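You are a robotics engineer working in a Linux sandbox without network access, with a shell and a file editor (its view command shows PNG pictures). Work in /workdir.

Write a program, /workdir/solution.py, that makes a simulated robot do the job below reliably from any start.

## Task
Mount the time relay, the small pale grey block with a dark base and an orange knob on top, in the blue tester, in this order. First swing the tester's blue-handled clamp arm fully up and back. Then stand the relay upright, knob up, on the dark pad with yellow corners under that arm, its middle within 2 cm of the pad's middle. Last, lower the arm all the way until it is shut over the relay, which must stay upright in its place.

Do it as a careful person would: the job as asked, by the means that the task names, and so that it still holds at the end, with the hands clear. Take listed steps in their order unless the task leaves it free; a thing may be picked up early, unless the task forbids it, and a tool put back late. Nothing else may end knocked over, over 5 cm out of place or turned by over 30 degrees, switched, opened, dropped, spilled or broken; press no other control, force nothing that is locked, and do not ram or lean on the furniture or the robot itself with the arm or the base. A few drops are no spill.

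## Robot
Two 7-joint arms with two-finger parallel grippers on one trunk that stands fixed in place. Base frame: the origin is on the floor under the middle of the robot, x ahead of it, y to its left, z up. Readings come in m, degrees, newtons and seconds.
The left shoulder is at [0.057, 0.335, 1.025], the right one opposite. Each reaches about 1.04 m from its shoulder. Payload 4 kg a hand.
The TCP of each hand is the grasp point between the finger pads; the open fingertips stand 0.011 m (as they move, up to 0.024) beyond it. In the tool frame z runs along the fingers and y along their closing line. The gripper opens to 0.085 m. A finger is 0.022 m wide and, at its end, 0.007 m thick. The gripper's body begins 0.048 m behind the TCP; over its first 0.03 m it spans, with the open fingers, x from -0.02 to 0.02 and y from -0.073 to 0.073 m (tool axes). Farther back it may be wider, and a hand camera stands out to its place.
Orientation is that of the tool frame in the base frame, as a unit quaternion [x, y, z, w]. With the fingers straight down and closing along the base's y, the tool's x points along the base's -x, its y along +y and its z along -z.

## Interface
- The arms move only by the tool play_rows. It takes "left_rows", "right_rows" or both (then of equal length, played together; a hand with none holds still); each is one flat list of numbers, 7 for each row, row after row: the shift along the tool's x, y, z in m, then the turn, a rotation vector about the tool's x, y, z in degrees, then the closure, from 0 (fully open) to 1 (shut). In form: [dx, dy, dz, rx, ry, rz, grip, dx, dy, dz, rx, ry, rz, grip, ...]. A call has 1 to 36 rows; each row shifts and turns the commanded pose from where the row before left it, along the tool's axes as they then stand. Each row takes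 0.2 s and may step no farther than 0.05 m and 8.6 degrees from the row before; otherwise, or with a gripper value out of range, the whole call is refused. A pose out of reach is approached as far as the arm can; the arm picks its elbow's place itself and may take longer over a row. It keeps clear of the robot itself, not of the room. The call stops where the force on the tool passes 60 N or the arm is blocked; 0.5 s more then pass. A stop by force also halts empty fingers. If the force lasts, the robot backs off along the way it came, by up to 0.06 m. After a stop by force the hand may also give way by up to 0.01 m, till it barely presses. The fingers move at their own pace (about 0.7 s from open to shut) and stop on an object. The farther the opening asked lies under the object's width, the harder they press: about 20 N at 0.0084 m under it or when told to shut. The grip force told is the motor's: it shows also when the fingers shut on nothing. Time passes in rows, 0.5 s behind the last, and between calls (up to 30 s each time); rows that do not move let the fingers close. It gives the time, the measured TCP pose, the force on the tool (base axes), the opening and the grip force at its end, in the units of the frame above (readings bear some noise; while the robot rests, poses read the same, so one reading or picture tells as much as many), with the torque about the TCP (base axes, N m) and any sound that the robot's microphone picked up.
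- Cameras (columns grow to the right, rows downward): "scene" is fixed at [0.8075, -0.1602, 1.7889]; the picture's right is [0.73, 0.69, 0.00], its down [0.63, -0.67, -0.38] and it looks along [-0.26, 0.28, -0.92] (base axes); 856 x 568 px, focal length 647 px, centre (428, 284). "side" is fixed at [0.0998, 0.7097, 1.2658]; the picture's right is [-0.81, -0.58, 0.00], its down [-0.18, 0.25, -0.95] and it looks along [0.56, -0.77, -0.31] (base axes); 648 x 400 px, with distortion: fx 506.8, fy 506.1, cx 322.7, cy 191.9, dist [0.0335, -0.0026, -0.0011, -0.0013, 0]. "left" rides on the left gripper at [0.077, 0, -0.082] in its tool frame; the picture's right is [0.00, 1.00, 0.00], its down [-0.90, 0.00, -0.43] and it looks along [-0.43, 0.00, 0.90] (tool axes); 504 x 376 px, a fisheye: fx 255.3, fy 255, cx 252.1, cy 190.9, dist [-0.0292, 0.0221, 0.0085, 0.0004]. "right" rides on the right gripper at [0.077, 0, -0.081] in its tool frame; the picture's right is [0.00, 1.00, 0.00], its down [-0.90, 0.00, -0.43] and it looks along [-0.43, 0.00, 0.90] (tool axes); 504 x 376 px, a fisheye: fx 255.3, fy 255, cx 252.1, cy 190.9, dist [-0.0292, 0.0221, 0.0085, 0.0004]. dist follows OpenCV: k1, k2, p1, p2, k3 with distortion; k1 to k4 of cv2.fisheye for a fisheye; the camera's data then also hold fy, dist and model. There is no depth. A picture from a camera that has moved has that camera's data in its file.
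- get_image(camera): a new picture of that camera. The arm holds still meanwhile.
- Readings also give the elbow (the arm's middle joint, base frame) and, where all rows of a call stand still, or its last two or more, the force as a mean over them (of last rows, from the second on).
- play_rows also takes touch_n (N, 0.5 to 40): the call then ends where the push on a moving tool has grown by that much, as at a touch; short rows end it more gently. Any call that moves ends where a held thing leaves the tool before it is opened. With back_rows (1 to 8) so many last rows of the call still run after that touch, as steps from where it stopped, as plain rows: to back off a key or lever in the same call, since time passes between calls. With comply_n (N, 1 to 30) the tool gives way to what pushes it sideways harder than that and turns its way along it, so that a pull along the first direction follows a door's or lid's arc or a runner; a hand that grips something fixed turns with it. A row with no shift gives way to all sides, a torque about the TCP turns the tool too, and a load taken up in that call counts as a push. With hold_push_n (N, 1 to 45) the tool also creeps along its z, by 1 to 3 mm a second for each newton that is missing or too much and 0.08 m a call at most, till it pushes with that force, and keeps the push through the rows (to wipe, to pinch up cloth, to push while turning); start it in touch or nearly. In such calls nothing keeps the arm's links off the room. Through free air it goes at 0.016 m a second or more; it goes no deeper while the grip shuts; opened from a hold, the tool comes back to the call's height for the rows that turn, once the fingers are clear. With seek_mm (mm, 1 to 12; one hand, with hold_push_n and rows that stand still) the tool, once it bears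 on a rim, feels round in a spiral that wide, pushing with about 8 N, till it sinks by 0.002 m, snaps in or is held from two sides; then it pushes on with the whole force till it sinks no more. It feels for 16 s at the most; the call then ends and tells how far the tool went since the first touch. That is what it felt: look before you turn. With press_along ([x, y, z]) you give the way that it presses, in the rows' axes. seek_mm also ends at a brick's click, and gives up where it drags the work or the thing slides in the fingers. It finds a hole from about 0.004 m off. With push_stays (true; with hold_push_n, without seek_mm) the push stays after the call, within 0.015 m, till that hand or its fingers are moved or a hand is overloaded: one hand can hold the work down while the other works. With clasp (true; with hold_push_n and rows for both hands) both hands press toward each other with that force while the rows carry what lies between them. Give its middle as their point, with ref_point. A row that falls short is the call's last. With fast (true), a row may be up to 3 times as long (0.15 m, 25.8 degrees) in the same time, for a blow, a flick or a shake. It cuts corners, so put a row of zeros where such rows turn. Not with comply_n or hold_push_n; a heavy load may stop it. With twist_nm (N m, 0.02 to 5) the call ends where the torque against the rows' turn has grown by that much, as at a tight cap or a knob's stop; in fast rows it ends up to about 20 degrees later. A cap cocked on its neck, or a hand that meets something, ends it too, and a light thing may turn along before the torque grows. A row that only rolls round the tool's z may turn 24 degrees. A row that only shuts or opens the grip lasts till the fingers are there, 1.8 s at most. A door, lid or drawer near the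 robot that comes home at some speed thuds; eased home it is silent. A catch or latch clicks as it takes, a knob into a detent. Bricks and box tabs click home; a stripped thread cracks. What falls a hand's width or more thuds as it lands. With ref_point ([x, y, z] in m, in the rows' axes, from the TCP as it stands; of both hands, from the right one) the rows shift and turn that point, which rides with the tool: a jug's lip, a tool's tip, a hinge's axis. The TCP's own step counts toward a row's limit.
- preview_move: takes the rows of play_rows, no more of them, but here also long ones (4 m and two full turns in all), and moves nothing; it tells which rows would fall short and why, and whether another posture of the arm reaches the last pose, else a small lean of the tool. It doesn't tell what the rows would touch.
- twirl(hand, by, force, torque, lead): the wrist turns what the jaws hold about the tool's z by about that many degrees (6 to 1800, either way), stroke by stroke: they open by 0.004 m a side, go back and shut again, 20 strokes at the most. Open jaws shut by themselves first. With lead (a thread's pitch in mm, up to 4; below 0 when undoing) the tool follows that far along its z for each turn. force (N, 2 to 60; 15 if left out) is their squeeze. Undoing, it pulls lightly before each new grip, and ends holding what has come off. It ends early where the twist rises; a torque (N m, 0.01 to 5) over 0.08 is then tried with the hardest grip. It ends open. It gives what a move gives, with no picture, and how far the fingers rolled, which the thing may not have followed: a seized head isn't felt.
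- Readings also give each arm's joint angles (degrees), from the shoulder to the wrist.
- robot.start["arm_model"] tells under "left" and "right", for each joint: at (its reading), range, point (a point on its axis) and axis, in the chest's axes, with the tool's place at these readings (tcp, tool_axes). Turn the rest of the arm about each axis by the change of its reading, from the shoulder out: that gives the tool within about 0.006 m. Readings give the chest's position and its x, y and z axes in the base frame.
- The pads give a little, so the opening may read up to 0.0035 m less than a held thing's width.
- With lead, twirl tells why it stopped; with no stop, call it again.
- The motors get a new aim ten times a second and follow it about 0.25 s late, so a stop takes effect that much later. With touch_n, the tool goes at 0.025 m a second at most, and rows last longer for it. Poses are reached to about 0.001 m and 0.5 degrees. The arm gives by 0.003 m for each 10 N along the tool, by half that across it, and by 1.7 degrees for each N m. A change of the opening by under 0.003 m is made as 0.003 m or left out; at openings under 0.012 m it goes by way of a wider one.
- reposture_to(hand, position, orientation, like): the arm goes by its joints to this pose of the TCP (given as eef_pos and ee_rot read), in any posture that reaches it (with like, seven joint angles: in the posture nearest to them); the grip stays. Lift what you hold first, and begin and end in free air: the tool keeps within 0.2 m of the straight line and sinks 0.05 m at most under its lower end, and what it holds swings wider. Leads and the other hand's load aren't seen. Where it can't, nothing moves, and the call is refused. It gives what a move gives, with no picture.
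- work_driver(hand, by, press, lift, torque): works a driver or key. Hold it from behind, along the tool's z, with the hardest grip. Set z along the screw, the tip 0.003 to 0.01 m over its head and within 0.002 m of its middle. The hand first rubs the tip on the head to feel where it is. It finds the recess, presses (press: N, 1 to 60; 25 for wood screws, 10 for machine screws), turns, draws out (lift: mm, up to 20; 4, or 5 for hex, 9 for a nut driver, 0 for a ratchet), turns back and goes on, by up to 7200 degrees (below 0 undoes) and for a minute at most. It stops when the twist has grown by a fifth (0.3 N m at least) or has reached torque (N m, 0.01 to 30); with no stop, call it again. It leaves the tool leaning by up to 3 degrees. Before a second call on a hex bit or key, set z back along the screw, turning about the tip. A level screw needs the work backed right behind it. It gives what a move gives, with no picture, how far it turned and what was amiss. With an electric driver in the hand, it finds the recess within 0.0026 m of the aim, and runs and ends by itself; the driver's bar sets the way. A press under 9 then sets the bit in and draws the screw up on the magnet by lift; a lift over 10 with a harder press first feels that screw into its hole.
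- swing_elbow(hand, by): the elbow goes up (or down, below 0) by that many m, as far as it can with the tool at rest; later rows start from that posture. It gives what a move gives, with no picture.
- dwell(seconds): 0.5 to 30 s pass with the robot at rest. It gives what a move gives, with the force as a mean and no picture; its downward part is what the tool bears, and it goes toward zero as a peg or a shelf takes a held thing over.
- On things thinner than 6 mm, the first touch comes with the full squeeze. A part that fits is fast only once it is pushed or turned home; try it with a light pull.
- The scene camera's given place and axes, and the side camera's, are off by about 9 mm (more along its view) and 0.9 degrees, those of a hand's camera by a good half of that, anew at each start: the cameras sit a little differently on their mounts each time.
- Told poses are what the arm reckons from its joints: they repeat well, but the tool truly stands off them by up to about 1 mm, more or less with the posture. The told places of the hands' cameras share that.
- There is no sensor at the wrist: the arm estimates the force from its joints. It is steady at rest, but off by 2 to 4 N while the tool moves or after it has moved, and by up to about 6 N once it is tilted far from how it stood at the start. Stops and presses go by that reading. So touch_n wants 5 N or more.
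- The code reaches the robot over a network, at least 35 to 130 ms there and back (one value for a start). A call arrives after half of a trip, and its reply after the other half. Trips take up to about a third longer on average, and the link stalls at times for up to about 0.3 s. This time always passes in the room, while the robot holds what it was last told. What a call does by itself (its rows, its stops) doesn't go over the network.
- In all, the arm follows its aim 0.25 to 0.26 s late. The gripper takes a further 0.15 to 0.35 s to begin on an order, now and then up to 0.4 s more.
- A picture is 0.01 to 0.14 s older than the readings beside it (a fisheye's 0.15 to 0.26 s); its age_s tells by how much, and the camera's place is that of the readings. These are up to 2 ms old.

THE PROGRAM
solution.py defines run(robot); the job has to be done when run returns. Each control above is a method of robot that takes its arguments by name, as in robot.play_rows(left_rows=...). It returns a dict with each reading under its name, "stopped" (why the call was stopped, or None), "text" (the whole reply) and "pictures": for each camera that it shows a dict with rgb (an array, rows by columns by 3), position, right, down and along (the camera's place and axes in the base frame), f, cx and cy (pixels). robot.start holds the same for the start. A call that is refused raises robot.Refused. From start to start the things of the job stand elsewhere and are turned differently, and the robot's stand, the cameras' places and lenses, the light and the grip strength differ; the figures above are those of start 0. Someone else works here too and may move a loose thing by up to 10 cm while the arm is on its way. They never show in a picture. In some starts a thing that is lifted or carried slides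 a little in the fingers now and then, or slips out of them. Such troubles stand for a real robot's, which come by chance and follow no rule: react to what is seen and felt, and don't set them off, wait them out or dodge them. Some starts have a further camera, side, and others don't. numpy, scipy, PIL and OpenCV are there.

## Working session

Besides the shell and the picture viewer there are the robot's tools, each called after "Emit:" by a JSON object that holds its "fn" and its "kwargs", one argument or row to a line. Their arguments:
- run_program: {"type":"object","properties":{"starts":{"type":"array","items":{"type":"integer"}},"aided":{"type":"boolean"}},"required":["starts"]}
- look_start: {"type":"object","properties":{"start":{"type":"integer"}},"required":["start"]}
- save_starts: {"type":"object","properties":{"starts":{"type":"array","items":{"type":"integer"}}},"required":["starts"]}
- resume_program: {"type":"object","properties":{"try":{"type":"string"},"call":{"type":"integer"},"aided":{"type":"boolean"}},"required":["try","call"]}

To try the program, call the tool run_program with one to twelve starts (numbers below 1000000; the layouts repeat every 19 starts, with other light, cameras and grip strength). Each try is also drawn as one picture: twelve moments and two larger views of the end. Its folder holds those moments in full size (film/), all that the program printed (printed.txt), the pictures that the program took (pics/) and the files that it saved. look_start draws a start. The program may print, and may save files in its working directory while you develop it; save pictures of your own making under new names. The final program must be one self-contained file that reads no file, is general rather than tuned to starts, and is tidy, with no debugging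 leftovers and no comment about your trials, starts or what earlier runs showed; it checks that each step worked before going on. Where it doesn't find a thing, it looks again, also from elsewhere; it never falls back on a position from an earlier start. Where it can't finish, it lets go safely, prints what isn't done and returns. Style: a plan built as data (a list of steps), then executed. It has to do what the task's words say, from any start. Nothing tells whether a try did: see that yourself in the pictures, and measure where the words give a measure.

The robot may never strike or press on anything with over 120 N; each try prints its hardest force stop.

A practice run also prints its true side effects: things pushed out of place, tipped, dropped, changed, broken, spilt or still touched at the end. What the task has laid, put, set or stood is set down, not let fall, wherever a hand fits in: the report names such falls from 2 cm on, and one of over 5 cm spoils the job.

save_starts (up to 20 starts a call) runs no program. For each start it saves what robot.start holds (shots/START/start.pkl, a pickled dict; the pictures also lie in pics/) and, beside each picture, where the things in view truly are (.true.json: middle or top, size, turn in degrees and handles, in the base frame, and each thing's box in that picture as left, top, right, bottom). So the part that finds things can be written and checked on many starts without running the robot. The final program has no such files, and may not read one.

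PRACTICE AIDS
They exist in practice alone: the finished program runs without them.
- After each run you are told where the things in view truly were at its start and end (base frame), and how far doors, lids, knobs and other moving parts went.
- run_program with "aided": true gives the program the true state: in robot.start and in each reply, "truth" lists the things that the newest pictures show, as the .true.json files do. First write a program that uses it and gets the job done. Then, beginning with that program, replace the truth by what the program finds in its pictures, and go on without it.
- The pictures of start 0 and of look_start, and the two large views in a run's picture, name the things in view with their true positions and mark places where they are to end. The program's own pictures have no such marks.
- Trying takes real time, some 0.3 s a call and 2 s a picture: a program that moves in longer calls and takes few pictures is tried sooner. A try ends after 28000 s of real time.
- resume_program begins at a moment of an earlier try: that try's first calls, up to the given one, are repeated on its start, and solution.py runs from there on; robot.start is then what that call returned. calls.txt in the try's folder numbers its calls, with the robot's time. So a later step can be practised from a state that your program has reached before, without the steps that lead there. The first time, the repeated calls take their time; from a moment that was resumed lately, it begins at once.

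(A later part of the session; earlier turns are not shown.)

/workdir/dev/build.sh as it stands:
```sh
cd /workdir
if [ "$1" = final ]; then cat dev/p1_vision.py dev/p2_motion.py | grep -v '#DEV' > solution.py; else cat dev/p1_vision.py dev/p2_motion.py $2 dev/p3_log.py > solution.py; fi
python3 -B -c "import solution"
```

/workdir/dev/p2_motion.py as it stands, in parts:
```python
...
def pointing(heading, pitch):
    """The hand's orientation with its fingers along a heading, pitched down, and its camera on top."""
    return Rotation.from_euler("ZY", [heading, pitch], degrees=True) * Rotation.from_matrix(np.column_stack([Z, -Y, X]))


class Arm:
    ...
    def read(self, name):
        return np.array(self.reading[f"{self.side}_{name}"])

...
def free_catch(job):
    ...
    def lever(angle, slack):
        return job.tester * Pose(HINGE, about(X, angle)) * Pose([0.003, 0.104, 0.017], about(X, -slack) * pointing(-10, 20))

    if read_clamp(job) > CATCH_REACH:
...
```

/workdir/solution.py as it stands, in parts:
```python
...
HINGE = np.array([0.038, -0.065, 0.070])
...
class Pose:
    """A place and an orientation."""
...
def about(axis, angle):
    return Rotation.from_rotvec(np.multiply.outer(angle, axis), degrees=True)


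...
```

Emit:
{"fn": "run_program", "kwargs": {
  "starts": [207,208,209,210,211,212,213,214,215,216,217,218]
}}

```text
start 207: the program ran to its end; ended at 120 s after 82 calls; force stops 0; side effects: none; picture: runs/017_start207/film.png
truly, at the start (base frame, m): timer tester clamp middle [0.938, 0.004, 0.876], turned to -0.0 degrees (shut 0.0, open 80.0); grey time relay middle [0.659, 0.266, 0.82], turned -95.0 degrees; timer tester pad top [0.9, -0.01, 0.802], turned -90.0 degrees; grey time relay delay dial middle [0.644, 0.268, 0.861], turned to 0.0 degrees (shut 0.0, open 150.0); red voltage regulator knob middle [0.68, 0.37, 0.889], turned to 0.0 degrees (shut 0.0, open 270.0); yellow cam switch knob middle [0.73, -0.331, 0.856], turned to 0.0 degrees (shut 0.0, open 150.0); red voltage regulator middle [0.692, 0.371, 0.834], turned -86.0 degrees
truly, at the end (base frame, m): timer tester clamp middle [0.938, 0.004, 0.877], turned to 0.0 degrees (shut 0.0, open 80.0); grey time relay middle [0.9, -0.01, 0.832], turned -90.0 degrees; timer tester pad top [0.9, -0.01, 0.802], turned -90.0 degrees; grey time relay delay dial middle [0.885, -0.01, 0.873], turned to 0.0 degrees (shut 0.0, open 150.0); regulator tester clamp middle [0.969, 0.316, 0.995], turned to 80.0 degrees (shut 0.0, open 80.0); yellow cam switch knob middle [0.73, -0.331, 0.856], turned to 0.0 degrees (shut 0.0, open 150.0); yellow cam switch middle [0.748, -0.33, 0.817], turned -86.0 degrees; red voltage regulator knob middle [0.68, 0.37, 0.889], turned to 0.0 degrees (shut 0.0, open 270.0)
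truly, parts that move: timer tester clamp turns from 0 (shut) to 80 (open) degrees: -0 at the start, -0 to 80 on the way, 0 at the end; grey time relay delay dial turns from 0 (shut) to 150 (open) degrees: 0 at the start, 0 to 0 on the way, 0 at the end; red voltage regulator knob turns from 0 (shut) to 270 (open) degrees: 0 at the start, 0 to 0 on the way, 0 at the end; yellow cam switch knob turns from 0 (shut) to 150 (open) degrees: 0 at the start, 0 to 0 on the way, 0 at the end; regulator tester clamp turns from 0 (shut) to 80 (open) degrees: 80 at the start, 80 to 80 on the way, 80 at the end; timer tester start button slides from 0 (shut) to 3 (open) mm: -0 at the start, -0 to -0 on the way, -0 at the end; timer tester power switch turns from 0 (shut) to 50 (open) degrees: -0 at the start, -0 to -0 on the way, -0 at the end; regulator tester power switch turns from 0 (shut) to 50 (open) degrees: -0 at the start, -0 to -0 on the way, -0 at the end
The relay stands on the pad and the clamp is shut.

start 208: the program ran to its end; ended at 116 s after 78 calls; force stops 0; side effects: none; picture: runs/017_start208/film.png
truly, at the start (base frame, m): timer tester clamp middle [0.888, 0.003, 0.876], turned to -0.0 degrees (shut 0.0, open 80.0); grey time relay middle [0.684, -0.098, 0.82], turned -95.0 degrees; timer tester pad top [0.85, -0.01, 0.802], turned -90.0 degrees; red voltage regulator knob middle [0.63, 0.37, 0.889], turned to 0.0 degrees (shut 0.0, open 270.0); red voltage regulator middle [0.642, 0.371, 0.834], turned -86.0 degrees
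truly, at the end (base frame, m): timer tester clamp middle [0.888, 0.003, 0.877], turned to 0.0 degrees (shut 0.0, open 80.0); grey time relay middle [0.852, -0.01, 0.832], turned -90.0 degrees; timer tester pad top [0.85, -0.01, 0.802], turned -90.0 degrees; grey time relay delay dial middle [0.837, -0.01, 0.873], turned to 0.0 degrees (shut 0.0, open 150.0); yellow cam switch knob middle [0.628, -0.289, 0.856], turned to 0.0 degrees (shut 0.0, open 150.0); regulator tester clamp middle [0.919, 0.315, 0.995], turned to 80.0 degrees (shut 0.0, open 80.0); yellow cam switch middle [0.646, -0.288, 0.817], turned -86.0 degrees; black cam switch knob middle [0.628, -0.427, 0.856], turned to 0.0 degrees (shut 0.0, open 150.0); red voltage regulator knob middle [0.63, 0.37, 0.889], turned to 0.0 degrees (shut 0.0, open 270.0)
truly, parts that move: timer tester clamp turns from 0 (shut) to 80 (open) degrees: -0 at the start, -0 to 80 on the way, 0 at the end; red voltage regulator knob turns from 0 (shut) to 270 (open) degrees: 0 at the start, 0 to 0 on the way, 0 at the end; black cam switch knob turns from 0 (shut) to 150 (open) degrees: 0 at the start, 0 to 0 on the way, 0 at the end; yellow cam switch knob turns from 0 (shut) to 150 (open) degrees: 0 at the start, 0 to 0 on the way, 0 at the end; grey time relay delay dial turns from 0 (shut) to 150 (open) degrees: 0 at the start, 0 to 0 on the way, 0 at the end; regulator tester clamp turns from 0 (shut) to 80 (open) degrees: 80 at the start, 80 to 80 on the way, 80 at the end; timer tester start button slides from 0 (shut) to 3 (open) mm: -0 at the start, -0 to -0 on the way, -0 at the end; timer tester power switch turns from 0 (shut) to 50 (open) degrees: -0 at the start, -0 to -0 on the way, -0 at the end
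The relay stands on the pad and the clamp is shut.

start 209: the program ran to its end; ended at 120 s after 82 calls; force stops 0; side effects: none; picture: runs/017_start209/film.png
truly, at the start (base frame, m): timer tester clamp middle [0.888, 0.053, 0.876], turned to -0.0 degrees (shut 0.0, open 80.0); grey time relay middle [0.574, 0.259, 0.82], turned -95.0 degrees; timer tester pad top [0.85, 0.04, 0.802], turned -90.0 degrees; grey time relay delay dial middle [0.559, 0.261, 0.861], turned to 0.0 degrees (shut 0.0, open 150.0); red voltage regulator knob middle [0.63, 0.42, 0.889], turned to 0.0 degrees (shut 0.0, open 270.0); yellow cam switch knob middle [0.628, -0.117, 0.856], turned to 0.0 degrees (shut 0.0, open 150.0); red voltage regulator middle [0.642, 0.421, 0.834], turned -86.0 degrees; black cam switch knob middle [0.628, -0.255, 0.856], turned to 0.0 degrees (shut 0.0, open 150.0)
truly, at the end (base frame, m): timer tester clamp middle [0.888, 0.053, 0.877], turned to 0.0 degrees (shut 0.0, open 80.0); grey time relay middle [0.851, 0.039, 0.832], turned -90.0 degrees; timer tester pad top [0.85, 0.04, 0.802], turned -90.0 degrees; grey time relay delay dial middle [0.836, 0.04, 0.873], turned to 0.0 degrees (shut 0.0, open 150.0); yellow cam switch knob middle [0.628, -0.117, 0.856], turned to 0.0 degrees (shut 0.0, open 150.0); yellow cam switch middle [0.646, -0.116, 0.817], turned -86.0 degrees; black cam switch knob middle [0.628, -0.255, 0.856], turned to 0.0 degrees (shut 0.0, open 150.0); regulator tester clamp middle [0.919, 0.365, 0.995], turned to 80.0 degrees (shut 0.0, open 80.0); black cam switch middle [0.646, -0.256, 0.817], turned -93.0 degrees; red voltage regulator knob middle [0.63, 0.42, 0.889], turned to 0.0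 degrees (shut 0.0, open 270.0)
truly, parts that move: timer tester clamp turns from 0 (shut) to 80 (open) degrees: -0 at the start, -0 to 80 on the way, 0 at the end; grey time relay delay dial turns from 0 (shut) to 150 (open) degrees: 0 at the start, 0 to 0 on the way, 0 at the end; red voltage regulator knob turns from 0 (shut) to 270 (open) degrees: 0 at the start, 0 to 0 on the way, 0 at the end; yellow cam switch knob turns from 0 (shut) to 150 (open) degrees: 0 at the start, 0 to 0 on the way, 0 at the end; black cam switch knob turns from 0 (shut) to 150 (open) degrees: 0 at the start, 0 to 0 on the way, 0 at the end; regulator tester clamp turns from 0 (shut) to 80 (open) degrees: 80 at the start, 80 to 80 on the way, 80 at the end; timer tester start button slides from 0 (shut) to 3 (open) mm: -0 at the start, -0 to -0 on the way, -0 at the end; timer tester power switch turns from 0 (shut) to 50 (open) degrees: -0 at the start, -0 to -0 on the way, -0 at the end
The relay stands on the pad and the clamp is shut.

start 210: the program ran to its end; ended at 126 s after 77 calls; force stops 0; side effects: none; picture: runs/017_start210/film.png
truly, at the start (base frame, m): timer tester clamp middle [0.938, -0.047, 0.876], turned to -0.0 degrees (shut 0.0, open 80.0); grey time relay middle [0.784, 0.157, 0.82], turned -95.0 degrees; timer tester pad top [0.9, -0.06, 0.802], turned -90.0 degrees; yellow cam switch knob middle [0.629, -0.381, 0.856], turned to 0.0 degrees (shut 0.0, open 150.0); yellow cam switch middle [0.647, -0.38, 0.817], turned -86.0 degrees
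truly, at the end (base frame, m): timer tester clamp middle [0.938, -0.047, 0.877], turned to 0.0 degrees (shut 0.0, open 80.0); grey time relay middle [0.901, -0.059, 0.832], turned -90.0 degrees; timer tester pad top [0.9, -0.06, 0.802], turned -90.0 degrees; grey time relay delay dial middle [0.886, -0.059, 0.873], turned to 0.0 degrees (shut 0.0, open 150.0); regulator tester clamp middle [0.969, 0.265, 0.995], turned to 80.0 degrees (shut 0.0, open 80.0); yellow cam switch knob middle [0.629, -0.381, 0.856], turned to 0.0 degrees (shut 0.0, open 150.0); yellow cam switch middle [0.647, -0.38, 0.817], turned -86.0 degrees; red voltage regulator knob middle [0.68, 0.32, 0.889], turned to 0.0 degrees (shut 0.0, open 270.0); grey resistance box ones dial middle [0.676, 0.519, 0.856], turned to 0.0 degrees (shut 0.0, open 270.0)
truly, parts that move: timer tester clamp turns from 0 (shut) to 80 (open) degrees: -0 at the start, -0 to 80 on the way, 0 at the end; yellow cam switch knob turns from 0 (shut) to 150 (open) degrees: 0 at the start, 0 to 0 on the way, 0 at the end; red voltage regulator knob turns from 0 (shut) to 270 (open) degrees: 0 at the start, 0 to 0 on the way, 0 at the end; grey resistance box ones dial turns from 0 (shut) to 270 (open) degrees: 0 at the start, 0 to 0 on the way, 0 at the end; grey time relay delay dial turns from 0 (shut) to 150 (open) degrees: 0 at the start, 0 to 0 on the way, 0 at the end; regulator tester clamp turns from 0 (shut) to 80 (open) degrees: 80 at the start, 80 to 80 on the way, 80 at the end; timer tester start button slides from 0 (shut) to 3 (open) mm: -0 at the start, -0 to -0 on the way, -0 at the end; black cam switch knob turns from 0 (shut) to 150 (open) degrees: 0 at the start, 0 to 0 on the way, 0 at the end
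The relay stands on the pad and the clamp is shut.

start 211: the program ran to its end; ended at 143 s after 96 calls; force stops 0; side effects: none; picture: runs/017_start211/film.png
truly, at the start (base frame, m): timer tester clamp middle [0.888, 0.003, 0.876], turned to -0.0 degrees (shut 0.0, open 80.0); grey time relay middle [0.735, 0.189, 0.82], turned -95.0 degrees; timer tester pad top [0.85, -0.01, 0.802], turned -90.0 degrees; yellow cam switch knob middle [0.628, -0.157, 0.856], turned to 0.0 degrees (shut 0.0, open 150.0)
truly, at the end (base frame, m): timer tester clamp middle [0.888, 0.003, 0.877], turned to 0.0 degrees (shut 0.0, open 80.0); grey time relay middle [0.854, -0.009, 0.832], turned -89.0 degrees; timer tester pad top [0.85, -0.01, 0.802], turned -90.0 degrees; grey time relay delay dial middle [0.839, -0.009, 0.873], turned to 0.0 degrees (shut 0.0, open 150.0); yellow cam switch knob middle [0.628, -0.157, 0.856], turned to 0.0 degrees (shut 0.0, open 150.0); yellow cam switch middle [0.646, -0.156, 0.817], turned -86.0 degrees; black cam switch knob middle [0.628, -0.295, 0.856], turned to 0.0 degrees (shut 0.0, open 150.0); regulator tester clamp middle [0.919, 0.315, 0.995], turned to 80.0 degrees (shut 0.0, open 80.0); black cam switch middle [0.646, -0.296, 0.817], turned -93.0 degrees; red voltage regulator knob middle [0.63, 0.37, 0.889], turned to 0.0 degrees (shut 0.0, open 270.0)
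truly, parts that move: timer tester clamp turns from 0 (shut) to 80 (open) degrees: -0 at the start, -0 to 80 on the way, 0 at the end; yellow cam switch knob turns from 0 (shut) to 150 (open) degrees: 0 at the start, 0 to 0 on the way, 0 at the end; black cam switch knob turns from 0 (shut) to 150 (open) degrees: 0 at the start, 0 to 0 on the way, 0 at the end; grey time relay delay dial turns from 0 (shut) to 150 (open) degrees: 0 at the start, 0 to 0 on the way, 0 at the end; regulator tester clamp turns from 0 (shut) to 80 (open) degrees: 80 at the start, 80 to 80 on the way, 80 at the end; red voltage regulator knob turns from 0 (shut) to 270 (open) degrees: 0 at the start, 0 to 0 on the way, 0 at the end; timer tester start button slides from 0 (shut) to 3 (open) mm: -0 at the start, -0 to -0 on the way, -0 at the end; timer tester power switch turns from 0 (shut) to 50 (open) degrees: -0 at the start, -0 to -0 on the way, -0 at the end
Could not carry the relay to the pad: stopped in row 14 (left hand): the held thing left the tool; the commanded pose is now the measured one
The relay stands on the pad and the clamp is shut.

start 212: the program ran to its end; ended at 120 s after 78 calls; force stops 0; side effects: none; picture: runs/017_start212/film.png
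truly, at the start (base frame, m): timer tester clamp middle [0.938, 0.053, 0.876], turned to -0.0 degrees (shut 0.0, open 80.0); grey time relay middle [0.716, -0.044, 0.82], turned -95.0 degrees; timer tester pad top [0.9, 0.04, 0.802], turned -90.0 degrees; red voltage regulator knob middle [0.68, 0.42, 0.889], turned to 0.0 degrees (shut 0.0, open 270.0)
truly, at the end (base frame, m): timer tester clamp middle [0.938, 0.053, 0.877], turned to 0.0 degrees (shut 0.0, open 80.0); grey time relay middle [0.902, 0.039, 0.832], turned -90.0 degrees; timer tester pad top [0.9, 0.04, 0.802], turned -90.0 degrees; grey time relay delay dial middle [0.887, 0.039, 0.873], turned to 0.0 degrees (shut 0.0, open 150.0); regulator tester clamp middle [0.969, 0.365, 0.995], turned to 80.0 degrees (shut 0.0, open 80.0); yellow cam switch knob middle [0.729, -0.281, 0.856], turned to 0.0 degrees (shut 0.0, open 150.0); yellow cam switch middle [0.747, -0.28, 0.817], turned -86.0 degrees; red voltage regulator knob middle [0.68, 0.42, 0.889], turned to 0.0 degrees (shut 0.0, open 270.0)
truly, parts that move: timer tester clamp turns from 0 (shut) to 80 (open) degrees: -0 at the start, -0 to 80 on the way, 0 at the end; red voltage regulator knob turns from 0 (shut) to 270 (open) degrees: 0 at the start, 0 to 0 on the way, 0 at the end; grey time relay delay dial turns from 0 (shut) to 150 (open) degrees: 0 at the start, 0 to 0 on the way, 0 at the end; regulator tester clamp turns from 0 (shut) to 80 (open) degrees: 80 at the start, 80 to 80 on the way, 80 at the end; yellow cam switch knob turns from 0 (shut) to 150 (open) degrees: 0 at the start, 0 to 0 on the way, 0 at the end; timer tester start button slides from 0 (shut) to 3 (open) mm: -0 at the start, -0 to -0 on the way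, -0 at the end; timer tester power switch turns from 0 (shut) to 50 (open) degrees: -0 at the start, -0 to -0 on the way, -0 at the end; regulator tester power switch turns from 0 (shut) to 50 (open) degrees: -0 at the start, -0 to -0 on the way, -0 at the end
The relay stands on the pad and the clamp is shut.

start 213: the program ran to its end; ended at 134 s after 100 calls; force stops 0; side effects: none; picture: runs/017_start213/film.png
truly, at the start (base frame, m): timer tester clamp middle [0.838, -0.047, 0.876], turned to -0.0 degrees (shut 0.0, open 80.0); grey time relay middle [0.604, -0.106, 0.82], turned -95.0 degrees; timer tester pad top [0.8, -0.06, 0.802], turned -90.0 degrees; red voltage regulator knob middle [0.58, 0.32, 0.889], turned to 0.0 degrees (shut 0.0, open 270.0); grey time relay delay dial middle [0.589, -0.104, 0.861], turned to 0.0 degrees (shut 0.0, open 150.0); red voltage regulator middle [0.592, 0.321, 0.834], turned -86.0 degrees; yellow cam switch knob middle [0.578, -0.287, 0.856], turned to 0.0 degrees (shut 0.0, open 150.0)
truly, at the end (base frame, m): timer tester clamp middle [0.838, -0.047, 0.877], turned to 0.0 degrees (shut 0.0, open 80.0); grey time relay middle [0.801, -0.06, 0.832], turned -90.0 degrees; timer tester pad top [0.8, -0.06, 0.802], turned -90.0 degrees; grey time relay delay dial middle [0.786, -0.06, 0.873], turned to 0.0 degrees (shut 0.0, open 150.0); yellow cam switch knob middle [0.578, -0.287, 0.856], turned to 0.0 degrees (shut 0.0, open 150.0); yellow cam switch middle [0.596, -0.286, 0.817], turned -86.0 degrees; red voltage regulator knob middle [0.58, 0.32, 0.889], turned to 0.0 degrees (shut 0.0, open 270.0); regulator tester clamp middle [0.869, 0.265, 0.995], turned to 80.0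 degrees (shut 0.0, open 80.0); grey resistance box ones dial middle [0.576, 0.52, 0.856], turned to 0.0 degrees (shut 0.0, open 270.0); grey resistance box tens dial middle [0.579, 0.573, 0.856], turned to 210.0 degrees (shut 0.0, open 270.0); grey resistance box hundreds dial middle [0.582, 0.627, 0.856], turned to 120.0 degrees (shut 0.0, open 270.0); red voltage regulator middle [0.592, 0.321, 0.834], turned -86.0 degrees; black cam switch knob middle [0.578, -0.425, 0.856], turned to 0.0 degrees (shut 0.0, open 150.0); grey resistance box thousands dial middle [0.584, 0.681, 0.856], turned to 0.0 degrees (shut 0.0, open 270.0); grey resistance box middle [0.59, 0.6, 0.822], turned -93.0 degrees
truly, parts that move: timer tester clamp turns from 0 (shut) to 80 (open) degrees: -0 at the start, -0 to 80 on the way, 0 at the end; red voltage regulator knob turns from 0 (shut) to 270 (open) degrees: 0 at the start, 0 to 0 on the way, 0 at the end; grey time relay delay dial turns from 0 (shut) to 150 (open) degrees: 0 at the start, 0 to 0 on the way, 0 at the end; yellow cam switch knob turns from 0 (shut) to 150 (open) degrees: 0 at the start, 0 to 0 on the way, 0 at the end; grey resistance box ones dial turns from 0 (shut) to 270 (open) degrees: 0 at the start, 0 to 0 on the way, 0 at the end; grey resistance box tens dial turns from 0 (shut) to 270 (open) degrees: 210 at the start, 210 to 210 on the way, 210 at the end; grey resistance box hundreds dial turns from 0 (shut) to 270 (open) degrees: 120 at the start, 120 to 120 on the way, 120 at the end; grey resistance box thousands dial turns from 0 (shut) to 270 (open) degrees: 0 at the start, 0 to 0 on the way, 0 at the end
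Could not carry the relay to the pad: stopped in row 7 (right hand): the held thing left the tool; the commanded pose is now the measured one
The relay stands on the pad and the clamp is shut.

start 214: the program ran to its end; ended at 142 s after 96 calls; force stops 0; side effects: none; picture: runs/017_start214/film.png
truly, at the start (base frame, m): timer tester clamp middle [0.838, -0.046, 0.876], turned to -0.0 degrees (shut 0.0, open 80.0); grey time relay middle [0.566, 0.008, 0.82], turned -95.0 degrees; timer tester pad top [0.8, -0.06, 0.802], turned -90.0 degrees; yellow cam switch knob middle [0.578, -0.243, 0.856], turned to 0.0 degrees (shut 0.0, open 150.0); black cam switch knob middle [0.578, -0.381, 0.856], turned to 0.0 degrees (shut 0.0, open 150.0); yellow cam switch middle [0.596, -0.242, 0.817], turned -86.0 degrees; grey time relay delay dial middle [0.551, 0.01, 0.861], turned to 0.0 degrees (shut 0.0, open 150.0); black cam switch middle [0.596, -0.382, 0.817], turned -93.0 degrees; red voltage regulator knob middle [0.58, 0.32, 0.889], turned to 0.0 degrees (shut 0.0, open 270.0)
truly, at the end (base frame, m): timer tester clamp middle [0.838, -0.046, 0.877], turned to 0.1 degrees (shut 0.0, open 80.0); grey time relay middle [0.802, -0.06, 0.832], turned -90.0 degrees; timer tester pad top [0.8, -0.06, 0.802], turned -90.0 degrees; grey time relay delay dial middle [0.787, -0.06, 0.873], turned to 0.0 degrees (shut 0.0, open 150.0); yellow cam switch knob middle [0.578, -0.243, 0.856], turned to 0.0 degrees (shut 0.0, open 150.0); yellow cam switch middle [0.596, -0.242, 0.817], turned -86.0 degrees; red voltage regulator knob middle [0.58, 0.32, 0.889], turned to 0.0 degrees (shut 0.0, open 270.0); regulator tester clamp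 middle [0.869, 0.266, 0.995], turned to 80.0 degrees (shut 0.0, open 80.0); grey resistance box ones dial middle [0.576, 0.52, 0.856], turned to 0.0 degrees (shut 0.0, open 270.0); grey resistance box tens dial middle [0.579, 0.574, 0.856], turned to 210.0 degrees (shut 0.0, open 270.0); black cam switch knob middle [0.578, -0.381, 0.856], turned to 0.0 degrees (shut 0.0, open 150.0); grey resistance box hundreds dial middle [0.581, 0.627, 0.856], turned to 120.0 degrees (shut 0.0, open 270.0); black cam switch middle [0.596, -0.382, 0.817], turned -93.0 degrees; red voltage regulator middle [0.592, 0.321, 0.834], turned -86.0 degrees; grey resistance box thousands dial middle [0.584, 0.681, 0.856], turned to 0.0 degrees (shut 0.0, open 270.0); grey resistance box middle [0.59, 0.6, 0.822], turned -93.0 degrees
truly, parts that move: timer tester clamp turns from 0 (shut) to 80 (open) degrees: -0 at the start, -0 to 80 on the way, 0.1 at the end; yellow cam switch knob turns from 0 (shut) to 150 (open) degrees: 0 at the start, 0 to 0 on the way, 0 at the end; black cam switch knob turns from 0 (shut) to 150 (open) degrees: 0 at the start, 0 to 0 on the way, 0 at the end; grey time relay delay dial turns from 0 (shut) to 150 (open) degrees: 0 at the start, 0 to 0 on the way, 0 at the end; red voltage regulator knob turns from 0 (shut) to 270 (open) degrees: 0 at the start, 0 to 0 on the way, 0 at the end; grey resistance box ones dial turns from 0 (shut) to 270 (open) degrees: 0 at the start, 0 to 0 on the way, 0 at the end; grey resistance box tens dial turns from 0 (shut) to 270 (open) degrees: 210 at the start, 210 to 210 on the way, 210 at the end; grey resistance box hundreds dial turns from 0 (shut) to 270 (open) degrees: 120 at the start, 120 to 120 on the way, 120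 at the end
Could not carry the relay to the pad: stopped in row 9 (right hand): the held thing left the tool; the commanded pose is now the measured one
The relay stands on the pad and the clamp is shut.

start 215: the program ran to its end; ended at 113 s after 78 calls; force stops 0; side effects: none; picture: runs/017_start215/film.png
truly, at the start (base frame, m): timer tester clamp middle [0.888, 0.003, 0.876], turned to -0.0 degrees (shut 0.0, open 80.0); grey time relay middle [0.745, 0.171, 0.82], turned -95.0 degrees; timer tester pad top [0.85, -0.01, 0.802], turned -90.0 degrees; yellow cam switch knob middle [0.628, -0.171, 0.856], turned to 0.0 degrees (shut 0.0, open 150.0); red voltage regulator knob middle [0.63, 0.37, 0.889], turned to 0.0 degrees (shut 0.0, open 270.0); black cam switch knob middle [0.628, -0.309, 0.856], turned to 0.0 degrees (shut 0.0, open 150.0); yellow cam switch middle [0.646, -0.17, 0.817], turned -86.0 degrees; red voltage regulator middle [0.642, 0.371, 0.834], turned -86.0 degrees; grey time relay delay dial middle [0.73, 0.173, 0.861], turned to 0.0 degrees (shut 0.0, open 150.0); black cam switch middle [0.646, -0.31, 0.817], turned -93.0 degrees
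truly, at the end (base frame, m): timer tester clamp middle [0.888, 0.003, 0.877], turned to 0.0 degrees (shut 0.0, open 80.0); grey time relay middle [0.85, -0.01, 0.832], turned -90.0 degrees; timer tester pad top [0.85, -0.01, 0.802], turned -90.0 degrees; grey time relay delay dial middle [0.835, -0.01, 0.873], turned to 0.0 degrees (shut 0.0, open 150.0); yellow cam switch knob middle [0.628, -0.171, 0.856], turned to 0.0 degrees (shut 0.0, open 150.0); yellow cam switch middle [0.646, -0.17, 0.817], turned -86.0 degrees; regulator tester clamp middle [0.919, 0.315, 0.995], turned to 80.0 degrees (shut 0.0, open 80.0); black cam switch knob middle [0.628, -0.309, 0.856], turned to 0.0 degrees (shut 0.0, open 150.0); black cam switch middle [0.646, -0.31, 0.817], turned -93.0 degrees; red voltage regulator knob middle [0.63, 0.37, 0.889], turned to 0.0 degrees (shut 0.0, open 270.0)
truly, parts that move: timer tester clamp turns from 0 (shut) to 80 (open) degrees: -0 at the start, -0 to 80 on the way, 0 at the end; yellow cam switch knob turns from 0 (shut) to 150 (open) degrees: 0 at the start, 0 to 0 on the way, 0 at the end; red voltage regulator knob turns from 0 (shut) to 270 (open) degrees: 0 at the start, 0 to 0 on the way, 0 at the end; black cam switch knob turns from 0 (shut) to 150 (open) degrees: 0 at the start, 0 to 0 on the way, 0 at the end; grey time relay delay dial turns from 0 (shut) to 150 (open) degrees: 0 at the start, 0 to 0 on the way, 0 at the end; regulator tester clamp turns from 0 (shut) to 80 (open) degrees: 80 at the start, 80 to 80 on the way, 80 at the end; timer tester start button slides from 0 (shut) to 3 (open) mm: -0 at the start, -0 to -0 on the way, -0 at the end; timer tester power switch turns from 0 (shut) to 50 (open) degrees: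 -0 at the start, -0 to -0 on the way, -0 at the end
The relay stands on the pad and the clamp is shut.

start 216: the program ran to its end; ended at 117 s after 87 calls; force stops 0; side effects: none; picture: runs/017_start216/film.png
truly, at the start (base frame, m): timer tester clamp middle [0.838, 0.003, 0.876], turned to -0.0 degrees (shut 0.0, open 80.0); grey time relay middle [0.619, 0.098, 0.82], turned -95.0 degrees; timer tester pad top [0.8, -0.01, 0.802], turned -90.0 degrees; yellow cam switch knob middle [0.578, -0.2, 0.856], turned to 0.0 degrees (shut 0.0, open 150.0); yellow cam switch middle [0.596, -0.199, 0.817], turned -86.0 degrees; black cam switch knob middle [0.578, -0.338, 0.856], turned to 0.0 degrees (shut 0.0, open 150.0); red voltage regulator knob middle [0.58, 0.37, 0.889], turned to 0.0 degrees (shut 0.0, open 270.0); grey time relay delay dial middle [0.604, 0.1, 0.861], turned to 0.0 degrees (shut 0.0, open 150.0)
truly, at the end (base frame, m): timer tester clamp middle [0.838, 0.003, 0.877], turned to 0.0 degrees (shut 0.0, open 80.0); grey time relay middle [0.8, -0.009, 0.832], turned -90.0 degrees; timer tester pad top [0.8, -0.01, 0.802], turned -90.0 degrees; grey time relay delay dial middle [0.785, -0.009, 0.873], turned to 0.0 degrees (shut 0.0, open 150.0); yellow cam switch knob middle [0.578, -0.2, 0.856], turned to 0.0 degrees (shut 0.0, open 150.0); yellow cam switch middle [0.596, -0.199, 0.817], turned -86.0 degrees; regulator tester clamp middle [0.869, 0.315, 0.995], turned to 80.0 degrees (shut 0.0, open 80.0); black cam switch knob middle [0.578, -0.338, 0.856], turned to 0.0 degrees (shut 0.0, open 150.0); black cam switch middle [0.596, -0.339, 0.817], turned -93.0 degrees; red voltage regulator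 knob middle [0.58, 0.37, 0.889], turned to 0.0 degrees (shut 0.0, open 270.0)
truly, parts that move: timer tester clamp turns from 0 (shut) to 80 (open) degrees: -0 at the start, -0 to 80 on the way, 0 at the end; yellow cam switch knob turns from 0 (shut) to 150 (open) degrees: 0 at the start, 0 to 0 on the way, 0 at the end; black cam switch knob turns from 0 (shut) to 150 (open) degrees: 0 at the start, 0 to 0 on the way, 0 at the end; red voltage regulator knob turns from 0 (shut) to 270 (open) degrees: 0 at the start, 0 to 0 on the way, 0 at the end; grey time relay delay dial turns from 0 (shut) to 150 (open) degrees: 0 at the start, 0 to 0 on the way, 0 at the end; regulator tester clamp turns from 0 (shut) to 80 (open) degrees: 80 at the start, 80 to 80 on the way, 80 at the end; timer tester start button slides from 0 (shut) to 3 (open) mm: -0 at the start, -0 to -0 on the way, -0 at the end; timer tester power switch turns from 0 (shut) to 50 (open) degrees: -0 at the start, -0 to -0 on the way, -0 at the end
Could not grip the relay: the relay is no longer where it was
The relay stands on the pad and the clamp is shut.

start 217: the program ran to its end; ended at 115 s after 78 calls; force stops 0; side effects: none; picture: runs/017_start217/film.png
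truly, at the start (base frame, m): timer tester clamp middle [0.888, -0.046, 0.876], turned to -0.0 degrees (shut 0.0, open 80.0); grey time relay middle [0.619, 0.084, 0.82], turned -95.0 degrees; timer tester pad top [0.85, -0.06, 0.802], turned -90.0 degrees; grey time relay delay dial middle [0.604, 0.086, 0.861], turned to 0.0 degrees (shut 0.0, open 150.0); red voltage regulator knob middle [0.63, 0.32, 0.889], turned to 0.0 degrees (shut 0.0, open 270.0); yellow cam switch knob middle [0.628, -0.29, 0.856], turned to 0.0 degrees (shut 0.0, open 150.0); yellow cam switch middle [0.646, -0.289, 0.817], turned -86.0 degrees; red voltage regulator middle [0.642, 0.321, 0.834], turned -86.0 degrees; black cam switch knob middle [0.628, -0.428, 0.856], turned to 0.0 degrees (shut 0.0, open 150.0); black cam switch middle [0.646, -0.429, 0.817], turned -93.0 degrees
truly, at the end (base frame, m): timer tester clamp middle [0.888, -0.046, 0.877], turned to 0.0 degrees (shut 0.0, open 80.0); grey time relay middle [0.853, -0.059, 0.832], turned -90.0 degrees; timer tester pad top [0.85, -0.06, 0.802], turned -90.0 degrees; grey time relay delay dial middle [0.838, -0.059, 0.873], turned to 0.0 degrees (shut 0.0, open 150.0); yellow cam switch knob middle [0.628, -0.29, 0.856], turned to 0.0 degrees (shut 0.0, open 150.0); yellow cam switch middle [0.646, -0.289, 0.817], turned -86.0 degrees; regulator tester clamp middle [0.919, 0.266, 0.995], turned to 80.0 degrees (shut 0.0, open 80.0); red voltage regulator knob middle [0.63, 0.32, 0.889], turned to 0.0 degrees (shut 0.0, open 270.0); grey resistance box ones dial middle [0.626, 0.52, 0.856], turned to 0.0 degrees (shut 0.0, open 270.0); grey resistance box tens dial middle [0.629, 0.574, 0.856], turned to 210.0 degrees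 (shut 0.0, open 270.0); black cam switch knob middle [0.628, -0.428, 0.856], turned to 0.0 degrees (shut 0.0, open 150.0); grey resistance box hundreds dial middle [0.631, 0.627, 0.856], turned to 120.0 degrees (shut 0.0, open 270.0)
truly, parts that move: timer tester clamp turns from 0 (shut) to 80 (open) degrees: -0 at the start, -0 to 80 on the way, 0 at the end; grey time relay delay dial turns from 0 (shut) to 150 (open) degrees: 0 at the start, 0 to 0 on the way, 0 at the end; red voltage regulator knob turns from 0 (shut) to 270 (open) degrees: 0 at the start, 0 to 0 on the way, 0 at the end; yellow cam switch knob turns from 0 (shut) to 150 (open) degrees: 0 at the start, 0 to 0 on the way, 0 at the end; black cam switch knob turns from 0 (shut) to 150 (open) degrees: 0 at the start, 0 to 0 on the way, 0 at the end; grey resistance box ones dial turns from 0 (shut) to 270 (open) degrees: 0 at the start, 0 to 0 on the way, 0 at the end; grey resistance box tens dial turns from 0 (shut) to 270 (open) degrees: 210 at the start, 210 to 210 on the way, 210 at the end; grey resistance box hundreds dial turns from 0 (shut) to 270 (open) degrees: 120 at the start, 120 to 120 on the way, 120 at the end
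The relay stands on the pad and the clamp is shut.

start 218: the program ran to its end; ended at 118 s after 78 calls; force stops 0; side effects: none; picture: runs/017_start218/film.png
truly, at the start (base frame, m): timer tester clamp middle [0.938, 0.003, 0.876], turned to -0.0 degrees (shut 0.0, open 80.0); grey time relay middle [0.784, 0.184, 0.82], turned -95.0 degrees; timer tester pad top [0.9, -0.01, 0.802], turned -90.0 degrees; red voltage regulator knob middle [0.68, 0.37, 0.889], turned to 0.0 degrees (shut 0.0, open 270.0); yellow cam switch knob middle [0.721, -0.331, 0.856], turned to 0.0 degrees (shut 0.0, open 150.0)
truly, at the end (base frame, m): timer tester clamp middle [0.938, 0.003, 0.877], turned to 0.0 degrees (shut 0.0, open 80.0); grey time relay middle [0.901, -0.01, 0.832], turned -90.0 degrees; timer tester pad top [0.9, -0.01, 0.802], turned -90.0 degrees; grey time relay delay dial middle [0.886, -0.009, 0.873], turned to 0.0 degrees (shut 0.0, open 150.0); regulator tester clamp middle [0.969, 0.315, 0.995], turned to 80.0 degrees (shut 0.0, open 80.0); yellow cam switch knob middle [0.721, -0.331, 0.856], turned to 0.0 degrees (shut 0.0, open 150.0); yellow cam switch middle [0.739, -0.33, 0.817], turned -86.0 degrees; red voltage regulator knob middle [0.68, 0.37, 0.889], turned to 0.0 degrees (shut 0.0, open 270.0)
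truly, parts that move: timer tester clamp turns from 0 (shut) to 80 (open) degrees: -0 at the start, -0 to 80 on the way, 0 at the end; red voltage regulator knob turns from 0 (shut) to 270 (open) degrees: 0 at the start, 0 to 0 on the way, 0 at the end; yellow cam switch knob turns from 0 (shut) to 150 (open) degrees: 0 at the start, 0 to 0 on the way, 0 at the end; grey time relay delay dial turns from 0 (shut) to 150 (open) degrees: 0 at the start, 0 to 0 on the way, 0 at the end; regulator tester clamp turns from 0 (shut) to 80 (open) degrees: 80 at the start, 80 to 80 on the way, 80 at the end; timer tester start button slides from 0 (shut) to 3 (open) mm: -0 at the start, -0 to -0 on the way, -0 at the end; timer tester power switch turns from 0 (shut) to 50 (open) degrees: -0 at the start, -0 to -0 on the way, -0 at the end; regulator tester power switch turns from 0 (shut) to 50 (open) degrees: -0 at the start, -0 to -0 on the way, -0 at the end
The relay stands on the pad and the clamp is shut.
```

```bash
cd /workdir && python3 - <<'E'
p='dev/p2_motion.py'; s=open(p).read()
old='''        return job.tester * Pose(HINGE, about(X, angle)) * Pose([0.003, 0.104, 0.017], about(X, -slack) * pointing(-10, 20))
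'''
new='''        astride = Pose([0.003, 0.104, 0.017], about(X, -slack) * pointing(-10, 20))
        return job.tester * Pose(HINGE, about(X, angle)) * astride
'''
assert old in s; open(p,'w').write(s.replace(old,new))
E
bash dev/build.sh final; awk 'length>120' solution.py | wc -l; grep -c -E 'DEV|truth|pickle|open\(' solution.py; cp solution.py dev/final_v2.py; md5sum solution.py
```

```text
0
0
544d8a5c65726240bd6c556682e07e7b  solution.py
```

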